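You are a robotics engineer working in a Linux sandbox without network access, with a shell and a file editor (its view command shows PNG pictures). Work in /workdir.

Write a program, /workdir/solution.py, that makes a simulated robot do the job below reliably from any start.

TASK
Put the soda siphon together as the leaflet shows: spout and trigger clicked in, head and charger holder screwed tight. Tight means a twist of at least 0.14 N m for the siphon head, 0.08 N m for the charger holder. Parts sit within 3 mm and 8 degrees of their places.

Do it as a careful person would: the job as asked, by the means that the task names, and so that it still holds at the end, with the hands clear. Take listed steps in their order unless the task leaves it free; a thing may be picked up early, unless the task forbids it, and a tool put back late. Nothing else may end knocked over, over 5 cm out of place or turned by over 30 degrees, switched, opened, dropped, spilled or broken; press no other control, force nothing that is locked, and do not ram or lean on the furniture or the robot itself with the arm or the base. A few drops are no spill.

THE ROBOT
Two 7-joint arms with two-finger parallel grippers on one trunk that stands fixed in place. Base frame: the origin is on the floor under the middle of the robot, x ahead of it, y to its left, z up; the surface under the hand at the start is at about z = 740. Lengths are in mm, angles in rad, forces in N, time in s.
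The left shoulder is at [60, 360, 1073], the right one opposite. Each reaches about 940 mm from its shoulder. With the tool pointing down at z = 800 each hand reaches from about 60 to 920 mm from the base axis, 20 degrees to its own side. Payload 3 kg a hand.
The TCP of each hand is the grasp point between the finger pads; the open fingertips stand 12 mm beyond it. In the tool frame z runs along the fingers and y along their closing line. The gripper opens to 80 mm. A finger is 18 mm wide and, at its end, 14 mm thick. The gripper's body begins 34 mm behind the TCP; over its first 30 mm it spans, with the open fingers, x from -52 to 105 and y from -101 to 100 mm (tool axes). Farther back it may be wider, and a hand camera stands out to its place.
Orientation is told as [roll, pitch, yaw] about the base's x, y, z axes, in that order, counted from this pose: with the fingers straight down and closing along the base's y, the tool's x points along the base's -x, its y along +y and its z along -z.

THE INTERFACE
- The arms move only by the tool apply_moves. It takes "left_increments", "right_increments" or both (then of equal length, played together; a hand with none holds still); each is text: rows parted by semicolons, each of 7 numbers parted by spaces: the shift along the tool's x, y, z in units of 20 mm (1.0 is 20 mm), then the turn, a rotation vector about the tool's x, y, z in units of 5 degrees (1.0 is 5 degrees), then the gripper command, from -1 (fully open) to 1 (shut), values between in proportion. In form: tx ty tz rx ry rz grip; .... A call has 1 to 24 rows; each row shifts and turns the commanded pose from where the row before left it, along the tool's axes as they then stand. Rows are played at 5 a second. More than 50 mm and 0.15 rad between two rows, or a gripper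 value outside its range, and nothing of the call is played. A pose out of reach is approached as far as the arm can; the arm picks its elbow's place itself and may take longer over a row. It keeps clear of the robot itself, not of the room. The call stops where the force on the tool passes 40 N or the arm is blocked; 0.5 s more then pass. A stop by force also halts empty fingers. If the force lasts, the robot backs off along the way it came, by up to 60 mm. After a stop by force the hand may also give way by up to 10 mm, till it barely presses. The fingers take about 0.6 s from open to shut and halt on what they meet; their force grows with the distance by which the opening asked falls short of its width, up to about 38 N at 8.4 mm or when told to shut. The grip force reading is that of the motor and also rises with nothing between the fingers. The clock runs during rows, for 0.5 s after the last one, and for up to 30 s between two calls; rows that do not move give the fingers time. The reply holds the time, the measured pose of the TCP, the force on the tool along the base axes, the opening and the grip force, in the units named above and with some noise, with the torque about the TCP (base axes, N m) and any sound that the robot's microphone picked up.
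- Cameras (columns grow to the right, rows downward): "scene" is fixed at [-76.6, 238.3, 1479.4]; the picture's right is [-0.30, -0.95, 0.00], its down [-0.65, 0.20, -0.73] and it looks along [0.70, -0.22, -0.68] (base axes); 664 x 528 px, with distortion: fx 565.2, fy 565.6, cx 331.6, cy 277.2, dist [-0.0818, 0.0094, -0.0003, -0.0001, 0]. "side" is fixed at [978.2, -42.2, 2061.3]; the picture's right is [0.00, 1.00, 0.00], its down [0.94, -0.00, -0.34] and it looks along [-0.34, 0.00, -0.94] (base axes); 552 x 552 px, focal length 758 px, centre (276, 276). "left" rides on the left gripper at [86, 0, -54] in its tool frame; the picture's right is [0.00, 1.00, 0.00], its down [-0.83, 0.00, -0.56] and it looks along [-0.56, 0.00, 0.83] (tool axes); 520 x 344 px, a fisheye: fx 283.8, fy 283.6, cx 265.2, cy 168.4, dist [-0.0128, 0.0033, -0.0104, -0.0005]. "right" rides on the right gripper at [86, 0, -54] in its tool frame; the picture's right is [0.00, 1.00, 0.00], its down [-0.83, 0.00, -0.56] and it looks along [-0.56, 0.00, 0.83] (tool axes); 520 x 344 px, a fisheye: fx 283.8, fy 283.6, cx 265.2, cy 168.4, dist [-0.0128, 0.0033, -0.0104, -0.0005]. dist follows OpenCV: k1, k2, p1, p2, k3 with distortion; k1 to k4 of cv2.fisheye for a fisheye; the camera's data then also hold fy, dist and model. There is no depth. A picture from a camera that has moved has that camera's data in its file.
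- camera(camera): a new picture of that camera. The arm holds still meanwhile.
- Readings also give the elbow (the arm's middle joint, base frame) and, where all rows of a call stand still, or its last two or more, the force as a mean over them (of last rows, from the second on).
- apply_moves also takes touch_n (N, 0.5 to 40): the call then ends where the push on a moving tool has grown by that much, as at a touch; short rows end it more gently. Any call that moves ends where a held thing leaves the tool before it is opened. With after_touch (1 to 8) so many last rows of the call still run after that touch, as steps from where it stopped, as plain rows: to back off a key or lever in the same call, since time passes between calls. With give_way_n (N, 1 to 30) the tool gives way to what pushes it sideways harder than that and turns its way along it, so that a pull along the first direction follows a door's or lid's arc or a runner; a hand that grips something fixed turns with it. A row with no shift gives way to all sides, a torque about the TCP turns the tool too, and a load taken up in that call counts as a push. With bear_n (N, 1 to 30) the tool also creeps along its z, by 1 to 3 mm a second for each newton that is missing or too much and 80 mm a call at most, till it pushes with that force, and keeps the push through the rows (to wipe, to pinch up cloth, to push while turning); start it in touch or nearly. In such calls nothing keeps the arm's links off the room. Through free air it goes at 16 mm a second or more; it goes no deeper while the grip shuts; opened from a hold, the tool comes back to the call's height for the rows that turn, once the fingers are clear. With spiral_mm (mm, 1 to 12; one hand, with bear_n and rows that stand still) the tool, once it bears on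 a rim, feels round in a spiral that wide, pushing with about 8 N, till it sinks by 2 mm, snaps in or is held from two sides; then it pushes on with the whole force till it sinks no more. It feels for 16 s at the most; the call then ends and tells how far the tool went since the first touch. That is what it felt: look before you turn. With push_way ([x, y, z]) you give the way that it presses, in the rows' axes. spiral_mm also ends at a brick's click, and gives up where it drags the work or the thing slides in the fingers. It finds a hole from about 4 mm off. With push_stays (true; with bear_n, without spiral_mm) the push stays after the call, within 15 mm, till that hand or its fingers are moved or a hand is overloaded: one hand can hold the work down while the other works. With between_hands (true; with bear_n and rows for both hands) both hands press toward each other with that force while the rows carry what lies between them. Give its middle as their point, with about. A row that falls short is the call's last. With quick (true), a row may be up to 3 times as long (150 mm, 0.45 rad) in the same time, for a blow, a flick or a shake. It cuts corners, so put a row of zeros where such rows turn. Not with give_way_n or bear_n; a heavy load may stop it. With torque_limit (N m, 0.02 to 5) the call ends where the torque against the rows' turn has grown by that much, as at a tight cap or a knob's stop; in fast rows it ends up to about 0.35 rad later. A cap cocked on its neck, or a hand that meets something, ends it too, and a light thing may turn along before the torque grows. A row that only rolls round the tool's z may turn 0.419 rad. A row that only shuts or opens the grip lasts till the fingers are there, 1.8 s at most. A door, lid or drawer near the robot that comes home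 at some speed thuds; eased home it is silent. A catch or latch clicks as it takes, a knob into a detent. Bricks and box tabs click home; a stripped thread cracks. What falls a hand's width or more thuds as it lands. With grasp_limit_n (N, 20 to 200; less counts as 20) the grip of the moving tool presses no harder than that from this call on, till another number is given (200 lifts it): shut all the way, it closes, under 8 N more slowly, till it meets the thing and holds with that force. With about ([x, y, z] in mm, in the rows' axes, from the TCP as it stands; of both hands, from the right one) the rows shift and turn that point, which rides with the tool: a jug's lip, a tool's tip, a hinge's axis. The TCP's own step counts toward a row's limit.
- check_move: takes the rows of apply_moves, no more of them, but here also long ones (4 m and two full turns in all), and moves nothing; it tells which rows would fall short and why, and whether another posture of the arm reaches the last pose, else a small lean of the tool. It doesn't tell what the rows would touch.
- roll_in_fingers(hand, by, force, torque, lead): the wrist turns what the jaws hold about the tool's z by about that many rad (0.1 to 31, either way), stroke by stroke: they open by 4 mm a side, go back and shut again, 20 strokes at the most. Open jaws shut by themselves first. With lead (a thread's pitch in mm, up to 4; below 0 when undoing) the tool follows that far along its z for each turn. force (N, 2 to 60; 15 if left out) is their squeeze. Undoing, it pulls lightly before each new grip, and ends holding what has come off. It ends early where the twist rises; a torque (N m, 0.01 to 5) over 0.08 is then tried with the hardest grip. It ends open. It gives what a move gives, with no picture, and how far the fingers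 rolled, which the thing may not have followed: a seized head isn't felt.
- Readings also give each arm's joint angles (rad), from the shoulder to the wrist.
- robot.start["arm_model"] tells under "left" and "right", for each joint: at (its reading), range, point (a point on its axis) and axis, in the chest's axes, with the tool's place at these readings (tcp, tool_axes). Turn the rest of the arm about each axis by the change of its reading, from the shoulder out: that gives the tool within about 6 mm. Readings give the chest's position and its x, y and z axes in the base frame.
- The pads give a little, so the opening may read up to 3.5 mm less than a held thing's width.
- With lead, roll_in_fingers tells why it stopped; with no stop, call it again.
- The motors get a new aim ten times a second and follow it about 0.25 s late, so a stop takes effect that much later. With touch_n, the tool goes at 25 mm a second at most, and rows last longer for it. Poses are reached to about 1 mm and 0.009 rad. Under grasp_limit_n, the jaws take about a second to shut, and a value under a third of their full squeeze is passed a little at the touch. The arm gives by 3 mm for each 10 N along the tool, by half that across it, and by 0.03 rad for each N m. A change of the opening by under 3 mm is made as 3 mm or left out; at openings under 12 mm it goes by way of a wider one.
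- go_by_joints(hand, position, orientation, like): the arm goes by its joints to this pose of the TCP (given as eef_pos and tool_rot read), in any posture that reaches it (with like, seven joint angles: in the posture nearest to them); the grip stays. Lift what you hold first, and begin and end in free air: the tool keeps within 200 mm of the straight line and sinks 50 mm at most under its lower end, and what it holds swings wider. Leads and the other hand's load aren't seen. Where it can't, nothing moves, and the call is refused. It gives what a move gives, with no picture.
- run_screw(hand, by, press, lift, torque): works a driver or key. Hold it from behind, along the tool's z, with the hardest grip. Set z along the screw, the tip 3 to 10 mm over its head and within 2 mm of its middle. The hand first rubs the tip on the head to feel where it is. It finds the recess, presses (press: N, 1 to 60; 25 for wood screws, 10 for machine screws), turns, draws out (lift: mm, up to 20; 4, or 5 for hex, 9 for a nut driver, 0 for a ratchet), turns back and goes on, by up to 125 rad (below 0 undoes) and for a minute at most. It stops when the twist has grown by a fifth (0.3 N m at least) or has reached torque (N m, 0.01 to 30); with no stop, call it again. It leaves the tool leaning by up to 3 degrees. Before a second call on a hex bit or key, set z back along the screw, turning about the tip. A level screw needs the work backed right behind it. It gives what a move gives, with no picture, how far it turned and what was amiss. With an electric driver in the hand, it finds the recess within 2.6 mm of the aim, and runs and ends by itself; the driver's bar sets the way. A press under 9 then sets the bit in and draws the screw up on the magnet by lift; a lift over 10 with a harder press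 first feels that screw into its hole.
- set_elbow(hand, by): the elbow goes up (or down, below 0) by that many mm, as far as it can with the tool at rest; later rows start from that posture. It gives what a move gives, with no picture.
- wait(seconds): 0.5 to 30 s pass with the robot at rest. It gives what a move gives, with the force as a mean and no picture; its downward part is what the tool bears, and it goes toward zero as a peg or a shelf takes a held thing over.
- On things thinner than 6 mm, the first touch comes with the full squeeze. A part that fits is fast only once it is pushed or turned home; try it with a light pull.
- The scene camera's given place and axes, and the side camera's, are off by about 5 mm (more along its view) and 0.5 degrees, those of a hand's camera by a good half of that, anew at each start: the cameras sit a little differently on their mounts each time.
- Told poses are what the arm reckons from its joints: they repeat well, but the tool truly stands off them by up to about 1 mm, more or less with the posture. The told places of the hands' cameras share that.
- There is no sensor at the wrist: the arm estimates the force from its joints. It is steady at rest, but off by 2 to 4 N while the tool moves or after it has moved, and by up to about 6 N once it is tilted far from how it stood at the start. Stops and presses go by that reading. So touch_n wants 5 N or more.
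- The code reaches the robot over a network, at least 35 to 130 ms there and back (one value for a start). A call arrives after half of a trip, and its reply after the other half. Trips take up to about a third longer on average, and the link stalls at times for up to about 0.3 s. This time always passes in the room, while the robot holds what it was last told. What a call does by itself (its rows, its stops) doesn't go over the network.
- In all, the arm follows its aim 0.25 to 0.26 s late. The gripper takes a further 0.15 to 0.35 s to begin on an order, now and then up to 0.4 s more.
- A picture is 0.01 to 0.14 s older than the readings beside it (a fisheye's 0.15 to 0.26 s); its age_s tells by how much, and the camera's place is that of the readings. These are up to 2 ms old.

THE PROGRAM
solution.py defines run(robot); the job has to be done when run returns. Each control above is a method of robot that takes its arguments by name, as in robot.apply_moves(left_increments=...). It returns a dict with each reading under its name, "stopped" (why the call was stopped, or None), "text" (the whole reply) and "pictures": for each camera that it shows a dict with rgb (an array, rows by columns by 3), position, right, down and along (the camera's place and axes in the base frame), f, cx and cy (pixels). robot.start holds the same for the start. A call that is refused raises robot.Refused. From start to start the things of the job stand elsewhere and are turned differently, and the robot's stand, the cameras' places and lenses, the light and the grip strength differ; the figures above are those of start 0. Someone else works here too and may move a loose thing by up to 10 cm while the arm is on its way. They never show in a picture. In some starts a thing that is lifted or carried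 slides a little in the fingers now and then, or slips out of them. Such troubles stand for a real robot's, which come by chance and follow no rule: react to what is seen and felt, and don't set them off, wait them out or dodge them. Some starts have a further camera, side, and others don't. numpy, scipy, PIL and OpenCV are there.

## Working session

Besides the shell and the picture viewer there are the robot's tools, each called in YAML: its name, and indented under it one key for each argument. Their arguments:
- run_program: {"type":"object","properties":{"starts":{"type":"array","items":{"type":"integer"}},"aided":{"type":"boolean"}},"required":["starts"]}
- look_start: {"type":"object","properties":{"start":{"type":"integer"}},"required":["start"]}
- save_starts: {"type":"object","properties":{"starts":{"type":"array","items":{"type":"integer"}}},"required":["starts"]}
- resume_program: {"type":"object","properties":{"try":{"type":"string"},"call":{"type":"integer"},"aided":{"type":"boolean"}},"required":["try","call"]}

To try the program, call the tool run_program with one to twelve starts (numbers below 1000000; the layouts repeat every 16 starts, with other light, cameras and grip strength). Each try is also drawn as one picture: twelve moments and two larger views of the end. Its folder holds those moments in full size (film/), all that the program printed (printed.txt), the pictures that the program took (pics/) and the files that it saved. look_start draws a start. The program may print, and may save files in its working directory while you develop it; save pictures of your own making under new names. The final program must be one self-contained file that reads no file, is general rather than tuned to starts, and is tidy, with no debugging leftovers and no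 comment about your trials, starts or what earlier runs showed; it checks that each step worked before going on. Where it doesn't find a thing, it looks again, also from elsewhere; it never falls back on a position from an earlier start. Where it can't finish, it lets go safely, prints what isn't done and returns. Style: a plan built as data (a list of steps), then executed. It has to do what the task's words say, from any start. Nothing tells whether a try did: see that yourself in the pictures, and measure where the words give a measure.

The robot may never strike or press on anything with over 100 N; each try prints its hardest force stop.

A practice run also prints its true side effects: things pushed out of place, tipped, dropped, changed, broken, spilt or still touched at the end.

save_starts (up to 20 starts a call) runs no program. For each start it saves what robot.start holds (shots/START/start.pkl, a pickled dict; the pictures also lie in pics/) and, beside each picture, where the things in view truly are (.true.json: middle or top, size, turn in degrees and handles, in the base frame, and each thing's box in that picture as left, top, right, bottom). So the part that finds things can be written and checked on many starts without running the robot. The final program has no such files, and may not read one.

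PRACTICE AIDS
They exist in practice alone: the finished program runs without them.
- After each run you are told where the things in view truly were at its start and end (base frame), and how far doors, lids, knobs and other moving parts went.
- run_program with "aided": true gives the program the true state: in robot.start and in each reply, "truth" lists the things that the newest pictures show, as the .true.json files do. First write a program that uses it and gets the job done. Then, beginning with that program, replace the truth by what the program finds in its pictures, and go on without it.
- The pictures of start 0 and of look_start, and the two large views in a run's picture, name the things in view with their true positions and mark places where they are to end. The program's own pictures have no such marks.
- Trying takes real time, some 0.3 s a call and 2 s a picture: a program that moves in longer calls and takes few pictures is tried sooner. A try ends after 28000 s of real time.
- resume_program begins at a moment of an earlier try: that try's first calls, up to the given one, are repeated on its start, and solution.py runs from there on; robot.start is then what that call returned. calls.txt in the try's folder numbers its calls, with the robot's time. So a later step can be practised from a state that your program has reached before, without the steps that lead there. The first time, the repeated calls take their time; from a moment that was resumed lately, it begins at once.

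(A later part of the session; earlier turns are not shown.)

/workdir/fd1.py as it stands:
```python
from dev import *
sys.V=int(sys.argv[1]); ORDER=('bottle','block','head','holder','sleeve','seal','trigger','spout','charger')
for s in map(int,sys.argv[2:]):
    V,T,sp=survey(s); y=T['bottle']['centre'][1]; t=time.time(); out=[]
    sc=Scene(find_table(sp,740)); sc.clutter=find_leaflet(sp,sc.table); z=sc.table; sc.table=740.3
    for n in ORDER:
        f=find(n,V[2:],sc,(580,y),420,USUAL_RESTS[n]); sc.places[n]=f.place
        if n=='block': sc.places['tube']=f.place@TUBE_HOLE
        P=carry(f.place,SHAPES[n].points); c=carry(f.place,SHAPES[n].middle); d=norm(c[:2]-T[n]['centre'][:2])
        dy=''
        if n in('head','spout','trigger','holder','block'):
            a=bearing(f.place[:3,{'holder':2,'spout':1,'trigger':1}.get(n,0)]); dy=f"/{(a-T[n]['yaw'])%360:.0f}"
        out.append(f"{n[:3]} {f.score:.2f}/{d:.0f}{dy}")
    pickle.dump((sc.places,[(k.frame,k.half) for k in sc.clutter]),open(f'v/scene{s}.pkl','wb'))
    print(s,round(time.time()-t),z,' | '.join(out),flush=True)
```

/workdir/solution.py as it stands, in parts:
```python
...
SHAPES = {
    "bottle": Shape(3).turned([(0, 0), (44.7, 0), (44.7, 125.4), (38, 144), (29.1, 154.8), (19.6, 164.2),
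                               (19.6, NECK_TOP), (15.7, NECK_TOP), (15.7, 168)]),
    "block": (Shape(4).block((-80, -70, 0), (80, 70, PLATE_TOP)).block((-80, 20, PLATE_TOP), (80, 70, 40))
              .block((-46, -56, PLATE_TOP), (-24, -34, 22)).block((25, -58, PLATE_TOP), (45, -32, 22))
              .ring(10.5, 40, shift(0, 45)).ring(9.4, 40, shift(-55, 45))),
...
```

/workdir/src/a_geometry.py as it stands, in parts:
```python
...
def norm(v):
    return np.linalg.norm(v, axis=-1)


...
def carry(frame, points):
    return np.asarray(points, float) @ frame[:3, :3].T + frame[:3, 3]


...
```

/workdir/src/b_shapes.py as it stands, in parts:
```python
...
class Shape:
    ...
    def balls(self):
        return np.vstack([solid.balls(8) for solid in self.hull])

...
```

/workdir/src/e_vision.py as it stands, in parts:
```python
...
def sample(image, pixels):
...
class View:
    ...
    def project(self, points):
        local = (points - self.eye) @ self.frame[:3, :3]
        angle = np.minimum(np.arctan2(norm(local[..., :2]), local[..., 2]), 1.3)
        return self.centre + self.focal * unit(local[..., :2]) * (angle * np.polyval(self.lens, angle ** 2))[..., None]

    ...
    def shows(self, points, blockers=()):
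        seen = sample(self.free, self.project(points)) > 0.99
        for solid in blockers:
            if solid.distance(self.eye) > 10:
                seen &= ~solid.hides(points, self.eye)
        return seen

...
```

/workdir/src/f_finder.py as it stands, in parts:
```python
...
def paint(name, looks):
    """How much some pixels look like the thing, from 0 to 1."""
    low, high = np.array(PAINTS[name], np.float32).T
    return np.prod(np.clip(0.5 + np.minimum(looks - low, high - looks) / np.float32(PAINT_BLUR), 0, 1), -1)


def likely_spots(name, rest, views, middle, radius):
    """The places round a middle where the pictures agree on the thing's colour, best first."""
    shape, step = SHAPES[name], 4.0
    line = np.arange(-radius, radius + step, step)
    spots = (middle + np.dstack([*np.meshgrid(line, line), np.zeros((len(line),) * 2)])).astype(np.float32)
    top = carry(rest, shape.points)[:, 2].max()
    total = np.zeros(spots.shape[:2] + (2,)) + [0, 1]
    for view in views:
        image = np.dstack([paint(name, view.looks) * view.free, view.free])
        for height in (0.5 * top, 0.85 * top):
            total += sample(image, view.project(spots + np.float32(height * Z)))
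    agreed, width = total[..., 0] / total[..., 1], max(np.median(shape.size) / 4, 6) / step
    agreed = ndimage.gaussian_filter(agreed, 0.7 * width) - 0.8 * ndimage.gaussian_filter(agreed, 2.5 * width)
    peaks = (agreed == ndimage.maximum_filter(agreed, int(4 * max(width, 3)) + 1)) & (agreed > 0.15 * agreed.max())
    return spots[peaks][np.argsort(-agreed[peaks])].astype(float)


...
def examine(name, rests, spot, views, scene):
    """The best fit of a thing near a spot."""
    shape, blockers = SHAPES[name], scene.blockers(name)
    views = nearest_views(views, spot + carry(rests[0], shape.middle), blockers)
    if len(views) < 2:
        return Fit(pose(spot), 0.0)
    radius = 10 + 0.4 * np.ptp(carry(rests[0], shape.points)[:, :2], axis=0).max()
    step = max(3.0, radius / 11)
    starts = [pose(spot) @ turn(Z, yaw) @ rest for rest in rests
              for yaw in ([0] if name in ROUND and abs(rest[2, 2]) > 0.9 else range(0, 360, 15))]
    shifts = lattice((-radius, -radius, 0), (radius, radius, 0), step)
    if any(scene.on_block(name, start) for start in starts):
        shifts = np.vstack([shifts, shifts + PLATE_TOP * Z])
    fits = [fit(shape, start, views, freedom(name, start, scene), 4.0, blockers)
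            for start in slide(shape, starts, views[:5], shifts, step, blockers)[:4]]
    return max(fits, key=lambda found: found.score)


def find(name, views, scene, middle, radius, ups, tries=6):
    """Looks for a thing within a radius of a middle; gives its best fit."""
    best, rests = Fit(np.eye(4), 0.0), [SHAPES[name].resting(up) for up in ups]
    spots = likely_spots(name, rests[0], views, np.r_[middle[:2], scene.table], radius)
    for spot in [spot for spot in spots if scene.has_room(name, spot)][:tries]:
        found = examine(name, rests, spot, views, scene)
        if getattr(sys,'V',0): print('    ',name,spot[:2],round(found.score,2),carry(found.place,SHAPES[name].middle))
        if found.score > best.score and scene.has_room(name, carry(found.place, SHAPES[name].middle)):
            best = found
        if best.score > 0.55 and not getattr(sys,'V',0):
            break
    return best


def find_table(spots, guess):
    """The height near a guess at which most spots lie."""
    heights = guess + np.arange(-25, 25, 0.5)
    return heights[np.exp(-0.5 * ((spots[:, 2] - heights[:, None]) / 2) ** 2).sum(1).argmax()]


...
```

```bash
cd /workdir && python3 - <<'E'
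s=open('src/f_finder.py').read()
s=s.replace('''    return max(fits, key=lambda found: found.score)
''','''    best = max(fits, key=lambda found: found.score)
    best.paint=painted(name, best.place, views, blockers)
    return best
''')
s=s.replace('''def likely_spots(''','''def painted(name, place, views, blockers=()):
    """How well the colour at a place agrees with the thing's, from 0 to 1."""
    points = carry(place, SHAPES[name].balls[:, :3])
    looks = np.concatenate([sample(view.looks, view.project(points[view.shows(points, blockers)])) for view in views])
    return float(paint(name, looks).mean()) if len(looks) else 0.0


def likely_spots(''')
s=s.replace("print('    ',name,spot[:2],round(found.score,2),carry(found.place,SHAPES[name].middle))","sys.LOG.append((name,found.score,getattr(found,'paint',0),carry(found.place,SHAPES[name].middle)))")
s=s.replace('''    heights = guess + np.arange(-25, 25, 0.5)
    return heights[np.exp(-0.5 * ((spots[:, 2] - heights[:, None]) / 2) ** 2).sum(1).argmax()]''','''    heights = guess + np.arange(-25, 25, 0.5)
    votes = np.exp(-0.5 * ((spots[:, 2] - heights[:, None]) / 2) ** 2).sum(1) + 1
    return heights[(votes * np.exp(-0.5 * ((heights - guess) / 10) ** 2)).argmax()]''')
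open('src/f_finder.py','w').write(s)
s=open('fd1.py').read()
s=s.replace("out=[]\n","out=[]; sys.LOG=[]\n",1)
s+='''    if sys.V:
        o=[]
        for n in ORDER:
            L=[l for l in sys.LOG if l[0]==n]; tr=[l for l in L if norm(l[3][:2]-T[n]['centre'][:2])<6]; fa=[l for l in L if norm(l[3][:2]-T[n]['centre'][:2])>=6]
            g=lambda X:'%d,%d'%(lambda l:(l[1]*100,l[2]*100))(max(X,key=lambda l:l[1])) if X else '-'
            o.append(f'{n[:3]} {g(tr)} x {g(fa)}')
        print('  V',' | '.join(o))
'''
open('fd1.py','w').write(s)
E
export OMP_NUM_THREADS=1 OPENBLAS_NUM_THREADS=1; (python3 fd1.py 1 16 19 21 22 > /tmp/a.txt 2>&1 &  python3 fd1.py 1 25 28 29 30 > /tmp/b.txt 2>&1; wait); cat /tmp/a.txt /tmp/b.txt | cut -c1-230 | grep "  V\|Err\|line"; cut -c1-14 /tmp/a.txt /tmp/b.txt | grep -v V | tr '\n' ';'
```

```text
  V bot 65,71 x 12,5 | blo 53,16 x 17,2 | hea 77,68 x 22,20 | hol 80,82 x 30,27 | sle 67,60 x 0,0 | sea 77,65 x - | tri 68,89 x 23,27 | spo 58,87 x 60,0 | cha 80,86 x 27,82
  V bot 60,64 x 0,0 | blo 47,46 x - | hea 72,62 x 20,27 | hol 78,85 x 26,6 | sle 75,59 x 0,0 | sea 78,99 x - | tri 64,95 x 24,26 | spo 63,93 x 26,22 | cha 60,97 x 38,37
  V bot 65,62 x 0,0 | blo 34,45 x 33,28 | hea 74,66 x 20,74 | hol 72,92 x 31,29 | sle 67,66 x 34,0 | sea 74,95 x 21,0 | tri 64,78 x 27,19 | spo 60,95 x 27,37 | cha 64,98 x 39,68
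  V bot 64,68 x - | blo 53,47 x 13,3 | hea 74,63 x 26,74 | hol 76,91 x 30,5 | sle 71,79 x 21,2 | sea 74,97 x - | tri 69,95 x 23,32 | spo 64,99 x 46,5 | cha 66,97 x 38,35
  V bot 61,71 x 0,0 | blo 49,37 x 18,3 | hea 66,73 x 22,32 | hol 73,90 x 40,47 | sle 72,74 x 18,15 | sea 72,96 x 46,0 | tri 57,81 x 24,25 | spo 55,94 x 27,77 | cha 56,98 x 58,97
  V bot 58,64 x 14,3 | blo 49,48 x 17,0 | hea 65,47 x 19,82 | hol 73,89 x 35,55 | sle 68,71 x 19,3 | sea 69,95 x 26,0 | tri 59,67 x 24,44 | spo 65,95 x 23,64 | cha 50,96 x 41,24
  V bot 58,64 x 0,0 | blo 50,41 x 21,5 | hea 68,41 x 18,84 | hol 75,88 x 27,18 | sle 65,72 x 17,18 | sea 70,83 x - | tri 66,93 x 21,24 | spo 54,98 x 76,0 | cha 64,98 x 47,27
  V bot 61,64 x 13,7 | blo 51,55 x 24,2 | hea 69,50 x 20,46 | hol 72,89 x 46,41 | sle 74,67 x 14,47 | sea 68,96 x 29,0 | tri 59,70 x 24,51 | spo 55,91 x 38,80 | cha 65,98 x 53,61
16 35 740.5 bo;19 34 739.0 bo;21 33 744.0 bo;22 32 740.5 bo;25 38 741.0 bo;28 39 740.5 bo;29 42 741.5 bo;30 36 740.5 bo;
```

```bash
cd /workdir && ls -la && wc -l src/*.py *.py
```

```text
total 212
drwxr-xr-x  8 agent agent  4096 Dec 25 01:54 .
drwxr-xr-x 22 root  root   4096 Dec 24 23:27 ..
-rw-r--r--  1 agent agent   312 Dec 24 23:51 build.py
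-rw-r--r--  1 agent agent  3538 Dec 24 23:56 cal0.py
-rw-r--r--  1 agent agent  1858 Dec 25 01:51 cd1.py
-rw-r--r--  1 agent agent   626 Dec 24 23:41 crop.py
-rw-r--r--  1 agent agent  1127 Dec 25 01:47 cs.py
-rw-r--r--  1 agent agent  3129 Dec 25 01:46 dev.py
-rw-r--r--  1 agent agent  2148 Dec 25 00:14 dims.py
-rw-r--r--  1 agent agent  1626 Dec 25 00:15 dims2.py
-rw-r--r--  1 agent agent  2367 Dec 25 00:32 e1.py
-rw-r--r--  1 agent agent  3341 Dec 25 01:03 e2.py
-rw-r--r--  1 agent agent  3141 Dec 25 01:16 e3.py
-rw-r--r--  1 agent agent  1150 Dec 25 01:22 e4.py
-rw-r--r--  1 agent agent   806 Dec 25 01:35 e5.py
-rw-r--r--  1 agent agent  2638 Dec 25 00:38 exp.py
-rw-r--r--  1 agent agent  1414 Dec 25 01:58 fd1.py
-rw-r--r--  1 agent agent  1706 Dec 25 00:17 fing.py
-rw-r--r--  1 agent agent   878 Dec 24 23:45 grid.py
-rw-r--r--  1 agent agent  2499 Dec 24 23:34 lib0.py
-rw-r--r--  1 agent agent  3689 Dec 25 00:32 lib1.py
-rw-r--r--  1 agent agent  3834 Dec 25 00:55 lib2.py
-rw-r--r--  1 agent agent  1153 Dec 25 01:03 lib3.py
-rw-r--r--  1 agent agent   534 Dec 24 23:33 mont.py
-rw-r--r--  1 agent agent   744 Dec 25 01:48 or1.py
-rw-r--r--  1 agent agent  1243 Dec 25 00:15 par.pkl
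drwxr-xr-x  2 agent agent  4096 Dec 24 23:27 pics
-rw-r--r--  1 agent agent  3638 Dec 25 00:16 po.pkl
-rw-r--r--  1 agent agent  1704 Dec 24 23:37 ray.py
drwxr-xr-x 36 agent agent  4096 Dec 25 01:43 runs
-rw-r--r--  1 agent agent  1871 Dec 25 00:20 s4.py
-rw-r--r--  1 agent agent  3988 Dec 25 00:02 shapes0.py
drwxr-xr-x 18 agent agent  4096 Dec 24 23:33 shots
-rw-r--r--  1 agent agent 44172 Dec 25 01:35 solution.py
-rw-r--r--  1 agent agent   974 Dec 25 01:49 sp1.py
drwxr-xr-x  2 agent agent  4096 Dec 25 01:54 src
drwxr-xr-x  3 agent agent  4096 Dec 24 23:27 start0
-rw-r--r--  1 agent agent   914 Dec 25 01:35 sv.py
-rw-r--r--  1 agent agent  1653 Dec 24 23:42 t1.py
-rw-r--r--  1 agent agent  1406 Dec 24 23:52 t2.py
-rw-r--r--  1 agent agent  3086 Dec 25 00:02 t3.py
drwxr-xr-x  2 agent agent  4096 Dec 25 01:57 v
   148 src/a_geometry.py
   110 src/b_shapes.py
    72 src/b_things.py
   122 src/c_arm.py
    92 src/d_body.py
   228 src/e_vision.py
   129 src/f_finder.py
   168 src/g_pilot.py
     7 build.py
    58 cal0.py
    25 cd1.py
    12 crop.py
    23 cs.py
    48 dev.py
    39 dims.py
    33 dims2.py
    39 e1.py
    42 e2.py
    39 e3.py
    17 e4.py
    20 e5.py
    42 exp.py
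    22 fd1.py
    35 fing.py
    18 grid.py
    47 lib0.py
    57 lib1.py
    46 lib2.py
    15 lib3.py
    12 mont.py
    14 or1.py
    36 ray.py
     5 s4.py
    53 shapes0.py
   934 solution.py
    16 sp1.py
    14 sv.py
    33 t1.py
    28 t2.py
    57 t3.py
  2955 total
```

```bash
cd /workdir && cat src/a_geometry.py src/b_shapes.py src/b_things.py
```

```text
"""Puts the soda siphon together with two arms and their hand cameras."""

import itertools
from dataclasses import dataclass, field
from functools import cached_property

import cv2
import numpy as np
from scipy import ndimage, sparse
from scipy.optimize import least_squares
from scipy.spatial import cKDTree
from scipy.spatial.transform import Rotation

# ---------------------------------------------------------------- geometry
# A pose is a 4 x 4 matrix; lengths are in mm.

X, Y, Z = np.eye(3)
HANDS = ("left", "right")
OTHER = {"left": "right", "right": "left"}
TOOL_DOWN = np.diag([-1.0, 1.0, -1.0])


class Trouble(Exception):
    """A step did not work; it may be tried again."""


def norm(v):
    return np.linalg.norm(v, axis=-1)


def unit(v):
    v = np.asarray(v, float)
    return v / np.maximum(norm(v), 1e-12)[..., None]


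def pose(position=(0, 0, 0), axes=np.eye(3)):
    out = np.eye(4)
    out[:3, :3], out[:3, 3] = axes, position
    return out


def shift(x=0.0, y=0.0, z=0.0):
    return pose((x, y, z))


def turn(axis, degrees):
    return pose(axes=Rotation.from_rotvec(unit(axis) * np.radians(degrees)).as_matrix())


def nudge(six):
    """The pose of a shift and a rotation vector."""
    return pose(six[:3], Rotation.from_rotvec(six[3:]).as_matrix())


def inverse(frame):
    return pose(-frame[:3, :3].T @ frame[:3, 3], frame[:3, :3].T)


def carry(frame, points):
    return np.asarray(points, float) @ frame[:3, :3].T + frame[:3, 3]


def axes_zy(z, y):
    z = unit(z)
    y = unit(y - z * np.dot(y, z))
    return np.column_stack([np.cross(y, z), y, z])


def heading(degrees):
    return np.array([np.cos(np.radians(degrees)), np.sin(np.radians(degrees)), 0.0])


def bearing(v):
    return np.degrees(np.arctan2(v[1], v[0]))


def angle_between(a, b):
    return np.degrees(np.arccos(np.clip(np.dot(unit(a), unit(b)), -1, 1)))


def rotation_between(a, b):
    """The rotation vector that takes pose a to pose b, in a's axes."""
    return Rotation.from_matrix(a[:3, :3].T @ b[:3, :3]).as_rotvec()


def between(a, b, step, angle):
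    """Evenly spaced poses from a (left out) to b."""
    spin, way = rotation_between(a, b), b[:3, 3] - a[:3, 3]
    count = int(max(1, np.ceil(norm(way) / step), np.ceil(norm(spin) / angle)))
    return [pose(a[:3, 3] + way * s, a[:3, :3] @ Rotation.from_rotvec(spin * s).as_matrix())
            for s in np.arange(1, count + 1) / count]


def lattice(low, high, step):
    lines = [np.linspace(a, b, int(np.ceil((b - a) / step)) + 1) for a, b in zip(low, high)]
    return np.stack(np.meshgrid(*lines, indexing="ij"), -1).reshape(-1, len(lines))


@dataclass
class Solid:
    """A box, or a cylinder along z, about the origin of its frame."""
    frame: np.ndarray
    half: tuple
    round: bool = False

    def distance(self, points):
        local = np.abs((points - self.frame[:3, 3]) @ self.frame[:3, :3])
        if self.round:
            over = np.stack([norm(local[..., :2]) - self.half[0], local[..., 2] - self.half[2]], -1)
        else:
            over = local - self.half
        return norm(np.maximum(over, 0)) + np.minimum(over.max(-1), 0)

    def hides(self, points, eye, shrink=0.5):
        """Whether it stands between each point and the eye."""
        start = (points - self.frame[:3, 3]) @ self.frame[:3, :3]
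        way = (eye - points) @ self.frame[:3, :3]
        way = np.where(np.abs(way) < 1e-9, 1e-9, way)
        half = np.maximum(np.array(self.half) - shrink, 0.01)
        a, b = (-half - start) / way, (half - start) / way
        enter, leave = np.minimum(a, b).max(1), np.maximum(a, b).min(1)
        if self.round:
            square = np.sum(way[:, :2] ** 2, 1)
            middle = -np.sum(start[:, :2] * way[:, :2], 1) / square
            spread = np.sqrt(np.maximum(middle ** 2 - (np.sum(start[:, :2] ** 2, 1) - half[0] ** 2) / square, 0))
            enter, leave = np.maximum(enter, middle - spread), np.minimum(leave, middle + spread)
        return (leave > np.maximum(enter, 0)) & (enter < 1)

    def moved(self, frame):
        return Solid(frame @ self.frame, self.half, self.round)

    def balls(self, radius):
        """Balls (x, y, z, r) that fill it."""
        radius = min(radius, *self.half)
        inner = np.array(self.half) - radius
        points = lattice(-inner, inner, radius * 1.3)
        if self.round:
            points[:, :2] *= (inner[0] / np.maximum(norm(points[:, :2]), max(inner[0], 1e-9)))[:, None]
        return np.column_stack([carry(self.frame, points), np.full(len(points), radius)])


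def box(low, high, frame=np.eye(4)):
    low, high = np.array(low, float), np.array(high, float)
    return Solid(frame @ pose((low + high) / 2), tuple((high - low) / 2))


def cylinder(radius, bottom, top, frame=np.eye(4)):
    return Solid(frame @ shift(z=(bottom + top) / 2), (radius, radius, (top - bottom) / 2), True)


# ---------------------------------------------------------------- shapes and the edges that they show

def spaced(length, spacing):
    count = max(1, int(round(length / spacing)))
    return (np.arange(count) + 0.5) / count


class Shape:
    """A rigid body of blocks and turned pieces."""

    def __init__(self, spacing=2.0):
        self.spacing = spacing
        self.hull = []
        self.core = []
        self.creases = np.zeros((0, 4, 3))
        self.flanks = np.zeros((0, 9))

    def crease(self, frame, points, *directions):
        """Adds edge points, with the edge's direction and the normals of the faces on both sides."""
        rows = [carry(frame, points)] + [np.broadcast_to(d, np.shape(points)) @ frame[:3, :3].T for d in directions]
        self.creases = np.concatenate([self.creases, np.stack(rows, 1)])

    def block(self, low, high, frame=np.eye(4), solid=True):
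        corners, axes = np.array([low, high], float), np.eye(3)
        for along, i, j in itertools.product(range(3), (0, 1), (0, 1)):
            length = high[along] - low[along]
            u, v = (along + 1) % 3, (along + 2) % 3
            if length > 0 and all(k or high[w] > low[w] for k, w in ((i, u), (j, v))):
                points = (np.outer(low[along] + length * spaced(length, self.spacing), axes[along])
                          + corners[i, u] * axes[u] + corners[j, v] * axes[v])
                faces = (axes[u] * (2 * i - 1), axes[v] * (2 * j - 1)) if solid else (Z, Z)
                self.crease(frame, points, axes[along], *faces)
        if solid:
            self.hull.append(box(low, high, frame))
            self.core.append(self.hull[-1])
        return self

    def slot(self, middle, size):
        """The rim of a square hole in a top face."""
        half = np.array([size[0], size[1], 0]) / 2
        return self.block(middle - half, middle + half, solid=False)

    def ring(self, radius, z, frame=np.eye(4), faces=((0, 1), (0, 1))):
        angles = 2 * np.pi * spaced(2 * np.pi * radius, self.spacing)
        out = np.column_stack([np.cos(angles), np.sin(angles), 0 * angles])
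        self.crease(frame, radius * out + z * Z, np.cross(Z, out), *[r * out + up * Z for r, up in faces])
        return self

    def turned(self, profile, frame=np.eye(4)):
        """A piece turned about z; its profile (radius, z) runs round the outside from bottom to top."""
        profile = np.array(profile, float)
        normals = unit(np.diff(profile, axis=0)[:, ::-1] * [1, -1])
        for corner, before, after in zip(profile[1:], normals, normals[1:]):
            self.ring(*corner, frame, (before, after))
        for a, b, normal in zip(profile, profile[1:], normals):
            if b[1] > a[1]:
                self.hull.append(cylinder(max(a[0], b[0]), a[1], b[1], frame))
                self.core.append(cylinder(min(a[0], b[0]), a[1], b[1], frame))
                rows = [np.r_[carry(frame, z * Z), frame[:3, 2], r, normal]
                        for r, z in a + np.outer(spaced(norm(b - a), self.spacing), b - a)]
                self.flanks = np.vstack([self.flanks, rows])
        return self

    def edges(self, eye):
        """The edges seen from a point in the shape's frame: points, directions, and which are outlines."""
        points, along, one, other = self.creases.transpose(1, 0, 2)
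        sight = unit(eye - points)
        facing = np.stack([np.sum(one * sight, 1), np.sum(other * sight, 1)])
        agree = np.sum(one * other, 1)
        outline = (facing.max(0) > 0) & (facing.min(0) <= 0)
        seen = outline | ((facing.min(0) > 0.15) & ((agree < 0.8) | (agree > 0.9999)))
        found = [(points[seen], along[seen], outline[seen])]
        centre, axis, (radius, out, up) = self.flanks[:, :3], self.flanks[:, 3:6], self.flanks[:, 6:].T
        height = np.sum((eye - centre) * axis, 1)
        flat = eye - centre - height[:, None] * axis
        cosine = (radius - up * height / out) / np.maximum(norm(flat), 1e-6)
        seen = np.abs(cosine) < 0.98
        for side in (-1, 1):
            sine = side * np.sqrt(np.maximum(1 - cosine ** 2, 0))
            spoke = cosine[:, None] * unit(flat) + sine[:, None] * np.cross(axis, unit(flat))
            found.append(((centre + radius[:, None] * spoke)[seen], (out[:, None] * axis - up[:, None] * spoke)[seen],
                          seen[seen]))
        points, along, outline = (np.concatenate(column) for column in zip(*found))
        seen = np.ones(len(points), bool)
        for solid in self.core:
            seen &= ~solid.hides(points, eye)
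        return points[seen], along[seen], outline[seen]

    @cached_property
    def balls(self):
        return np.vstack([solid.balls(8) for solid in self.hull])

    @cached_property
    def points(self):
        return self.creases[:, 0]

    @cached_property
    def middle(self):
        return (self.points.min(0) + self.points.max(0)) / 2

    @cached_property
    def size(self):
        return np.ptp(self.points, axis=0)

    def resting(self, up):
        """Its pose on the plane z = 0 with the given side up and its middle over the origin."""
        axes = axes_zy(up, Y if abs(up[1]) < 0.8 else X).T
        return pose(np.r_[-(axes @ self.middle)[:2], -(self.points @ axes[2]).min()], axes)


# ---------------------------------------------------------------- the things of the job
# Each shape has z up as it sits in the finished siphon; spout and trigger point along their y.

NECK_TOP = 180.0
WING_TOP = 42.0
BOSS_TOP = 56.0
TENON = 12.0
PLATE_TOP = 8.0
LEAFLET_LENGTH = 310.0
SOCKETS = {"spout": shift(0, 33, WING_TOP), "trigger": shift(0, -35, WING_TOP) @ turn(Z, 180)}
TUBE_HOLE = shift(55, 45, PLATE_TOP)
SPOUT_PIPE = shift(0, 7, 11) @ turn(X, -90)
SPOUT_END = SPOUT_PIPE @ shift(z=24.5) @ turn(X, -47)
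LEVER = shift(0, 7, 13.3) @ turn(X, 15)
DOME = [(8.9 * np.cos(a), 56.3 + 8.7 * np.sin(a)) for a in np.radians([0, 18, 36, 54, 72])]

SHAPES = {
    "bottle": Shape(3).turned([(0, 0), (44.7, 0), (44.7, 125.4), (38, 144), (29.1, 154.8), (19.6, 164.2),
                               (19.6, NECK_TOP), (15.7, NECK_TOP), (15.7, 168)]),
    "block": (Shape(4).block((-80, -70, 0), (80, 70, PLATE_TOP)).block((-80, 20, PLATE_TOP), (80, 70, 40))
              .block((-46, -56, PLATE_TOP), (-24, -34, 22)).block((25, -58, PLATE_TOP), (45, -32, 22))
              .ring(10.5, 40, shift(0, 45)).ring(9.4, 40, shift(-55, 45))),
    "sleeve": Shape(1.5).turned([(0, 0), (9.9, 0), (9.9, 60), (15, 60), (15, 63), (6.3, 63), (6.3, 50)]),
    "seal": Shape(1.5).turned([(0, 0), (14.9, 0), (14.9, 9), (5.8, 9), (5.8, 0)]),
    "tube": Shape(2).turned([(0, 0), (4.5, 0), (4.5, 168.5), (8.9, 168.5), (8.9, 182), (0, 182)]),
    "head": (Shape(1.5).turned([(0, 0), (24.4, 0), (24.9, 40), (10.7, 42.5), (10.7, BOSS_TOP), (6.4, BOSS_TOP),
                                (4.7, 54)])
             .block((-8.2, 24.5, 22.4), (8.2, 41.2, WING_TOP)).slot(SOCKETS["spout"][:3, 3], (8.7, 8.7))
             .block((-6.7, -45.2, 22.4), (6.7, -24.5, WING_TOP)).slot(SOCKETS["trigger"][:3, 3], (5.6, 12.7))),
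    "spout": (Shape(1.2).block((-6.6, -6.6, 0), (6.6, 6.6, 16.6)).block((-3.8, -3.8, -11.8), (3.8, 3.8, 0))
              .turned([(3.5, 0), (3.5, 24.5)], SPOUT_PIPE).turned([(3.5, 0), (3.5, 16), (0, 16)], SPOUT_END)),
    "trigger": (Shape(1.2).block((-6.5, -7.3, 0), (6.5, 7.3, 16.9)).block((-2.4, -5.8, -TENON), (2.4, 5.8, 0))
                .block((-7.2, 0, -2.3), (7.2, 39.1, 2.3), LEVER)),
    "charger": Shape(1.5).turned([(0, 0), (4.2, 0), (4.2, 10.2), (8.9, 20.2)] + DOME + [(0, 65)]),
    "holder": Shape(2).turned([(11.3, 10), (11.3, 0), (14.8, 0), (14.8, 70.3), (11.3, 75), (0, 75)]),
}

ROUND = ("bottle", "sleeve", "seal", "tube", "charger", "holder")

# Which way is up, in a thing's own axes: as it is laid out, and as it may lie after a fall.
USUAL_RESTS = dict.fromkeys(SHAPES, [Z]) | {
    "spout": [(side, -0.085, 0) for side in (-1, 1)],
    "trigger": [(side, -0.015, 0.075) for side in (-1, 1)],
    "tube": [(1, 0, 0.026)],
    "holder": [X],
}
FALLEN_RESTS = dict.fromkeys(SHAPES, []) | {
    "sleeve": [(1, 0, 0.085), -Z],
    "head": [-Z] + [(x * a, y * b, z) for x, y, z in ((0.92, 0.39, 0), (0.7, 0.255, -0.664))
                    for a in (-1, 1) for b in (-1, 1)],
    "spout": [(0, -0.362, -0.932), Y],
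    "trigger": [(0, 0.167, -0.986), (0, -0.643, 0.766)],
    "charger": [X],
    "holder": [Z, -Z],
}

# The ranges of View.looks on each thing.
ANY = (-9, 9)
RED = [(0.56, 9), (-9, 0.32), ANY, ANY]
STEEL = [(-0.1, 0.27), ANY, (-0.8, 9), (0.48, 9)]
PAINTS = {
    "bottle": [(-9, -0.12), ANY, ANY, ANY],
    "block": [(0.31, 0.55), (0.25, 0.6), ANY, ANY],
    "sleeve": [(-0.1, 0.14), (-9, 0.2), (0, 9), ANY],
    "seal": [(0.5, 9), (0.36, 9), ANY, ANY],
    "tube": [(-0.1, 0.2), (-9, 0.28), ANY, (0.4, 9)],
    "head": [(-0.1, 0.2), (-9, 0.2), (-9, -0.6), ANY],
    "spout": STEEL, "trigger": RED, "charger": STEEL, "holder": RED,
}
PAINT_BLUR = (0.16, 0.16, 0.4, 0.5)
```

```bash
cd /workdir && cat src/c_arm.py src/d_body.py
```

```text
# ---------------------------------------------------------------- the arms' shape and reach

FINGERTIP = 12.0
HAND_BODY = [box((-22, -103, -116), (22, 103, -35)), box((-53, -19, -92), (-20, 19, -50)),
             box((68, -17, -90), (108, 17, -50)), box((20, -12, -108), (75, 12, -70)),
             cylinder(34, -120, -92)]
HAND_BALLS = np.vstack([solid.balls(11) for solid in HAND_BODY])
FINGER = [box((-9, 0, -9), (9, 14, FINGERTIP)), box((-10, 6, -22), (10, 21, -9)), box((-11, 12, -37), (11, 27, -20))]
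FINGER_BALLS = np.vstack([solid.balls(radius) for solid, radius in zip(FINGER, (2.5, 4, 5))])


def finger_solids(opening):
    return [solid.moved(turn(Z, side) @ shift(y=opening / 2)) for side in (0, 180) for solid in FINGER]


def finger_balls(opening):
    one = FINGER_BALLS + [0, opening / 2, 0, 0]
    return np.vstack([one, one * [1, -1, 1, 1]])


def carry_balls(frames, balls):
    """Balls riding on each of several frames."""
    frames = np.asarray(frames)
    centres = balls[:, :3] @ frames[:, :3, :3].transpose(0, 2, 1) + frames[:, None, :3, 3]
    return np.concatenate([centres, np.broadcast_to(balls[:, 3:], centres.shape[:2] + (1,))], -1)


class Arm:
    """Kinematics of one arm, for many postures at once."""

    def __init__(self, model, chest):
        self.at = np.array(model["at"])
        self.low, self.high = np.array(model["range"]).T
        self.points = carry(chest, model["point"])
        self.axes = unit(np.array(model["axis"]) @ chest[:3, :3].T)
        tool_axes = np.array(model["tool_axes"]).T
        self.tool = chest @ pose(model["tcp"], axes_zy(tool_axes[:, 2], tool_axes[:, 1]))
        self.shoulder = self.points[0]
        self.cross = np.array([np.cross(axis, np.eye(3)).T for axis in self.axes])
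        self.link_balls = self.shape()

    def shape(self):
        """Balls round the links, by the joint that carries them."""
        def rod(a, b, radius):
            count = int(norm(b - a) // 45) + 2
            return np.column_stack([np.linspace(a, b, count), np.full(count, radius)])

        point, axis = self.points, self.axes
        forearm = axis[4] * np.sign(np.dot(axis[4], point[4] - point[3]))
        wrist, back = point[4], -self.tool[:3, 2]
        flange = self.tool[:3, 3] + 160 * back
        knob = carry(self.tool, [(x, y, -142) for x in (-42, 42) for y in (-42, 42)])
        return {2: np.vstack([rod(point[1], point[2], 68),
                              rod(point[3] - 55 * axis[3], point[3] + 55 * axis[3], 64)]),
                4: np.vstack([rod(wrist - 384 * forearm, wrist - 60 * forearm, 60)]
                             + [rod(wrist + s * 80 * axis[5] - 170 * forearm, wrist + s * 80 * axis[5], 48)
                                for s in (-1, 1)]),
                5: np.vstack([rod(wrist, flange + 47 * back, 56), rod(flange, flange + 90 * back, 48)]),
                6: np.column_stack([knob, np.full(4, 30)])}

    def chain(self, joints):
        """How each link has moved from the model's posture."""
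        moved, links = np.tile(np.eye(4), (len(joints), 1, 1)), []
        for angle, cross, point in zip((joints - self.at).T, self.cross, self.points):
            step = np.tile(np.eye(4), (len(joints), 1, 1))
            step[:, :3, :3] += np.sin(angle)[:, None, None] * cross + (1 - np.cos(angle))[:, None, None] * (cross @ cross)
            step[:, :3, 3] = point - step[:, :3, :3] @ point
            moved = moved @ step
            links.append(moved)
        return links

    def tools(self, joints):
        return self.chain(np.atleast_2d(joints))[-1] @ self.tool

    def balls(self, joints):
        links = self.chain(np.atleast_2d(joints))
        return np.concatenate([carry_balls(links[j], balls) for j, balls in self.link_balls.items()], 1)

    def margin(self, joints):
        """How far the postures are from the joints' ends and from a stretched elbow, in rad."""
        room = np.minimum(joints - self.low, self.high - joints)
        room[..., 3] = np.minimum(room[..., 3], joints[..., 3] - 0.52)
        return room.min(-1)

    def elbow_up(self, targets):
        """A rough posture for each target, with the elbow up."""
        joints = np.tile([0.0, 0.3, 0.0, 1.6, 0.0, 1.3, 0.0], (len(targets), 1))
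        way = targets[:, :3, 3] - 207 * targets[:, :3, 2] - self.shoulder
        joints[:, 0] = np.arctan2(way[:, 1], way[:, 0]) * np.sign(self.axes[0, 2])
        links = self.chain(joints)
        have = links[6] @ self.tool
        roll = np.arctan2(np.sum(targets[:, :3, 0] * have[:, :3, 1], -1), np.sum(targets[:, :3, 0] * have[:, :3, 0], -1))
        middle = (self.low[6] + self.high[6]) / 2
        roll *= np.sign(np.dot(self.axes[6], self.tool[:3, 2]))
        joints[:, 6] = (roll - middle + np.pi) % (2 * np.pi) - np.pi + middle
        return np.clip(joints, self.low + 0.05, self.high - 0.05)

    def solve(self, targets, seeds=None, rounds=40):
        """Postures for the targets, and which of them are reached."""
        targets = np.asarray(targets)
        joints = self.elbow_up(targets) if seeds is None else np.array(np.broadcast_to(seeds, (len(targets), 7)))
        low, high = self.low + 0.03, self.high - 0.03
        low[3] = 0.5
        for index in range(rounds + 1):
            links = np.stack(self.chain(joints), 1)
            have = links[:, 6] @ self.tool
            spin = Rotation.from_matrix(targets[:, :3, :3] @ have[:, :3, :3].transpose(0, 2, 1)).as_rotvec()
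            error = np.hstack([(targets[:, :3, 3] - have[:, :3, 3]) / 300, spin])
            if index == rounds or (index > 5 and np.abs(error).max() < 1e-4):
                break
            axes = np.einsum("njab,jb->nja", links[:, :, :3, :3], self.axes)
            points = np.einsum("njab,jb->nja", links[:, :, :3, :3], self.points) + links[:, :, :3, 3]
            jacobian = np.concatenate([np.cross(axes, have[:, None, :3, 3] - points) / 300, axes], 2)
            solver = jacobian @ np.linalg.inv(jacobian.transpose(0, 2, 1) @ jacobian + 2e-3 * np.eye(6))
            wish = np.maximum(low + 0.3 - joints, 0) - np.maximum(joints - high + 0.3, 0)
            wish[:, 2] -= 0.3 * joints[:, 2]
            wish *= seeds is None and index < rounds - 12
            step = wish + np.einsum("njk,nk->nj", solver, error - np.einsum("njk,nj->nk", jacobian, wish))
            joints = np.clip(joints + step / np.maximum(1, np.abs(step).max(1, keepdims=True) / 0.35), low, high)
        return joints, (norm(error[:, :3]) < 1 / 300) & (norm(error[:, 3:]) < 0.005)


# ---------------------------------------------------------------- the robot's controls

CAMERA_MOUNT = pose((86.3, 0, -54.3), np.column_stack([Y, unit((-0.827, 0, -0.562)), unit((-0.562, 0, 0.827))]))
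WIDEST = 80.0
MOST_ROWS = 24


def camera_at(position, target, down):
    """The tool's pose that puts its camera at a position, looking at a target."""
    along = unit(np.subtract(target, position))
    return pose(position, axes_zy(along, down)) @ inverse(CAMERA_MOUNT)


class Body:
    """The robot's controls in terms of poses, with its newest readings."""

    def __init__(self, robot):
        self.robot = robot
        self.readings = dict(robot.start)
        chest = pose(robot.start["chest position"], np.array(robot.start["chest axes"]).T)
        self.arms = {hand: Arm(robot.start["arm_model"][hand], chest) for hand in HANDS}
        self.asked = dict.fromkeys(HANDS, WIDEST)
        self.mounts = dict.fromkeys(HANDS, CAMERA_MOUNT)
        self.offsets = dict.fromkeys(HANDS, np.zeros(3))
        self.errors = dict.fromkeys(HANDS, (np.zeros(3), np.eye(3)))

    def call(self, control, **arguments):
        try:
            reply = getattr(self.robot, control)(**arguments)
        except self.robot.Refused as refusal:
            raise Trouble(f"{control} was refused: {refusal}") from refusal
        self.readings.update(reply)
        return reply

    def told(self, hand):
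        axes = Rotation.from_euler("xyz", self.readings[f"{hand}_tool_rot"]).as_matrix()
        return pose(self.readings[f"{hand}_eef_pos"], axes @ TOOL_DOWN)

    def tool(self, hand):
        told, (way, spin) = self.told(hand), self.errors[hand]
        return pose(told[:3, 3] + way + self.offsets[hand], spin @ told[:3, :3])

    def look(self, hand):
        """Takes a picture; the camera's place also tells the tool's pose more finely than the readings."""
        self.call("wait", seconds=0.5)
        picture = self.call("camera", camera=hand)["pictures"][hand]
        tool = pose(picture["position"], axes_zy(picture["along"], picture["down"])) @ inverse(CAMERA_MOUNT)
        told = self.told(hand)
        self.errors[hand] = (tool[:3, 3] - told[:3, 3], tool[:3, :3] @ told[:3, :3].T)
        return View(picture, hand, self.tool(hand), self.opening(hand), self.mounts[hand])

    def joints(self, hand):
        return np.array(self.readings[f"{hand}_joint angles"], float)

    def opening(self, hand):
        return self.readings[f"{hand}_opening"]

    def force(self, hand):
        return np.array(self.readings[f"{hand}_ft_force"], float)

    def play(self, hand, steps, **options):
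        """Plays steps (poses, each in the frame of the one before); tells why they stopped."""
        grip = 1 - 2 * self.asked[hand] / WIDEST
        rows = [np.r_[step[:3, 3] / 20, np.degrees(rotation_between(np.eye(4), step)) / 5, grip] for step in steps]
        for first in range(0, len(rows), MOST_ROWS):
            text = "; ".join(" ".join(f"{value:.4f}" for value in row) for row in rows[first:first + MOST_ROWS])
            stopped = self.call("apply_moves", **{f"{hand}_increments": text}, **options)["stopped"]
            if stopped:
                return stopped
        return None

    def follow(self, hand, targets, step=40.0, angle=0.14, **options):
        """Goes in straight lines through the targets."""
        path = [self.tool(hand)]
        for target in targets:
            path += between(path[-1], target, step, angle)
        return self.play(hand, [inverse(a) @ b for a, b in zip(path, path[1:])], **options)

    def rest(self, hand, rows=1, **options):
        return self.play(hand, [np.eye(4)] * rows, **options)

    def jaws(self, hand, opening, **options):
        self.asked[hand] = float(np.clip(opening, 0, WIDEST))
        return self.rest(hand, **options)

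    def swing(self, hand, target, joints):
        """Goes to the target by the joints."""
        angles = Rotation.from_matrix(target[:3, :3] @ TOOL_DOWN).as_euler("xyz")
        return self.call("go_by_joints", hand=hand, position=(target[:3, 3] - self.offsets[hand]).tolist(),
                         orientation=angles.tolist(), like=np.asarray(joints).tolist())["stopped"]
```

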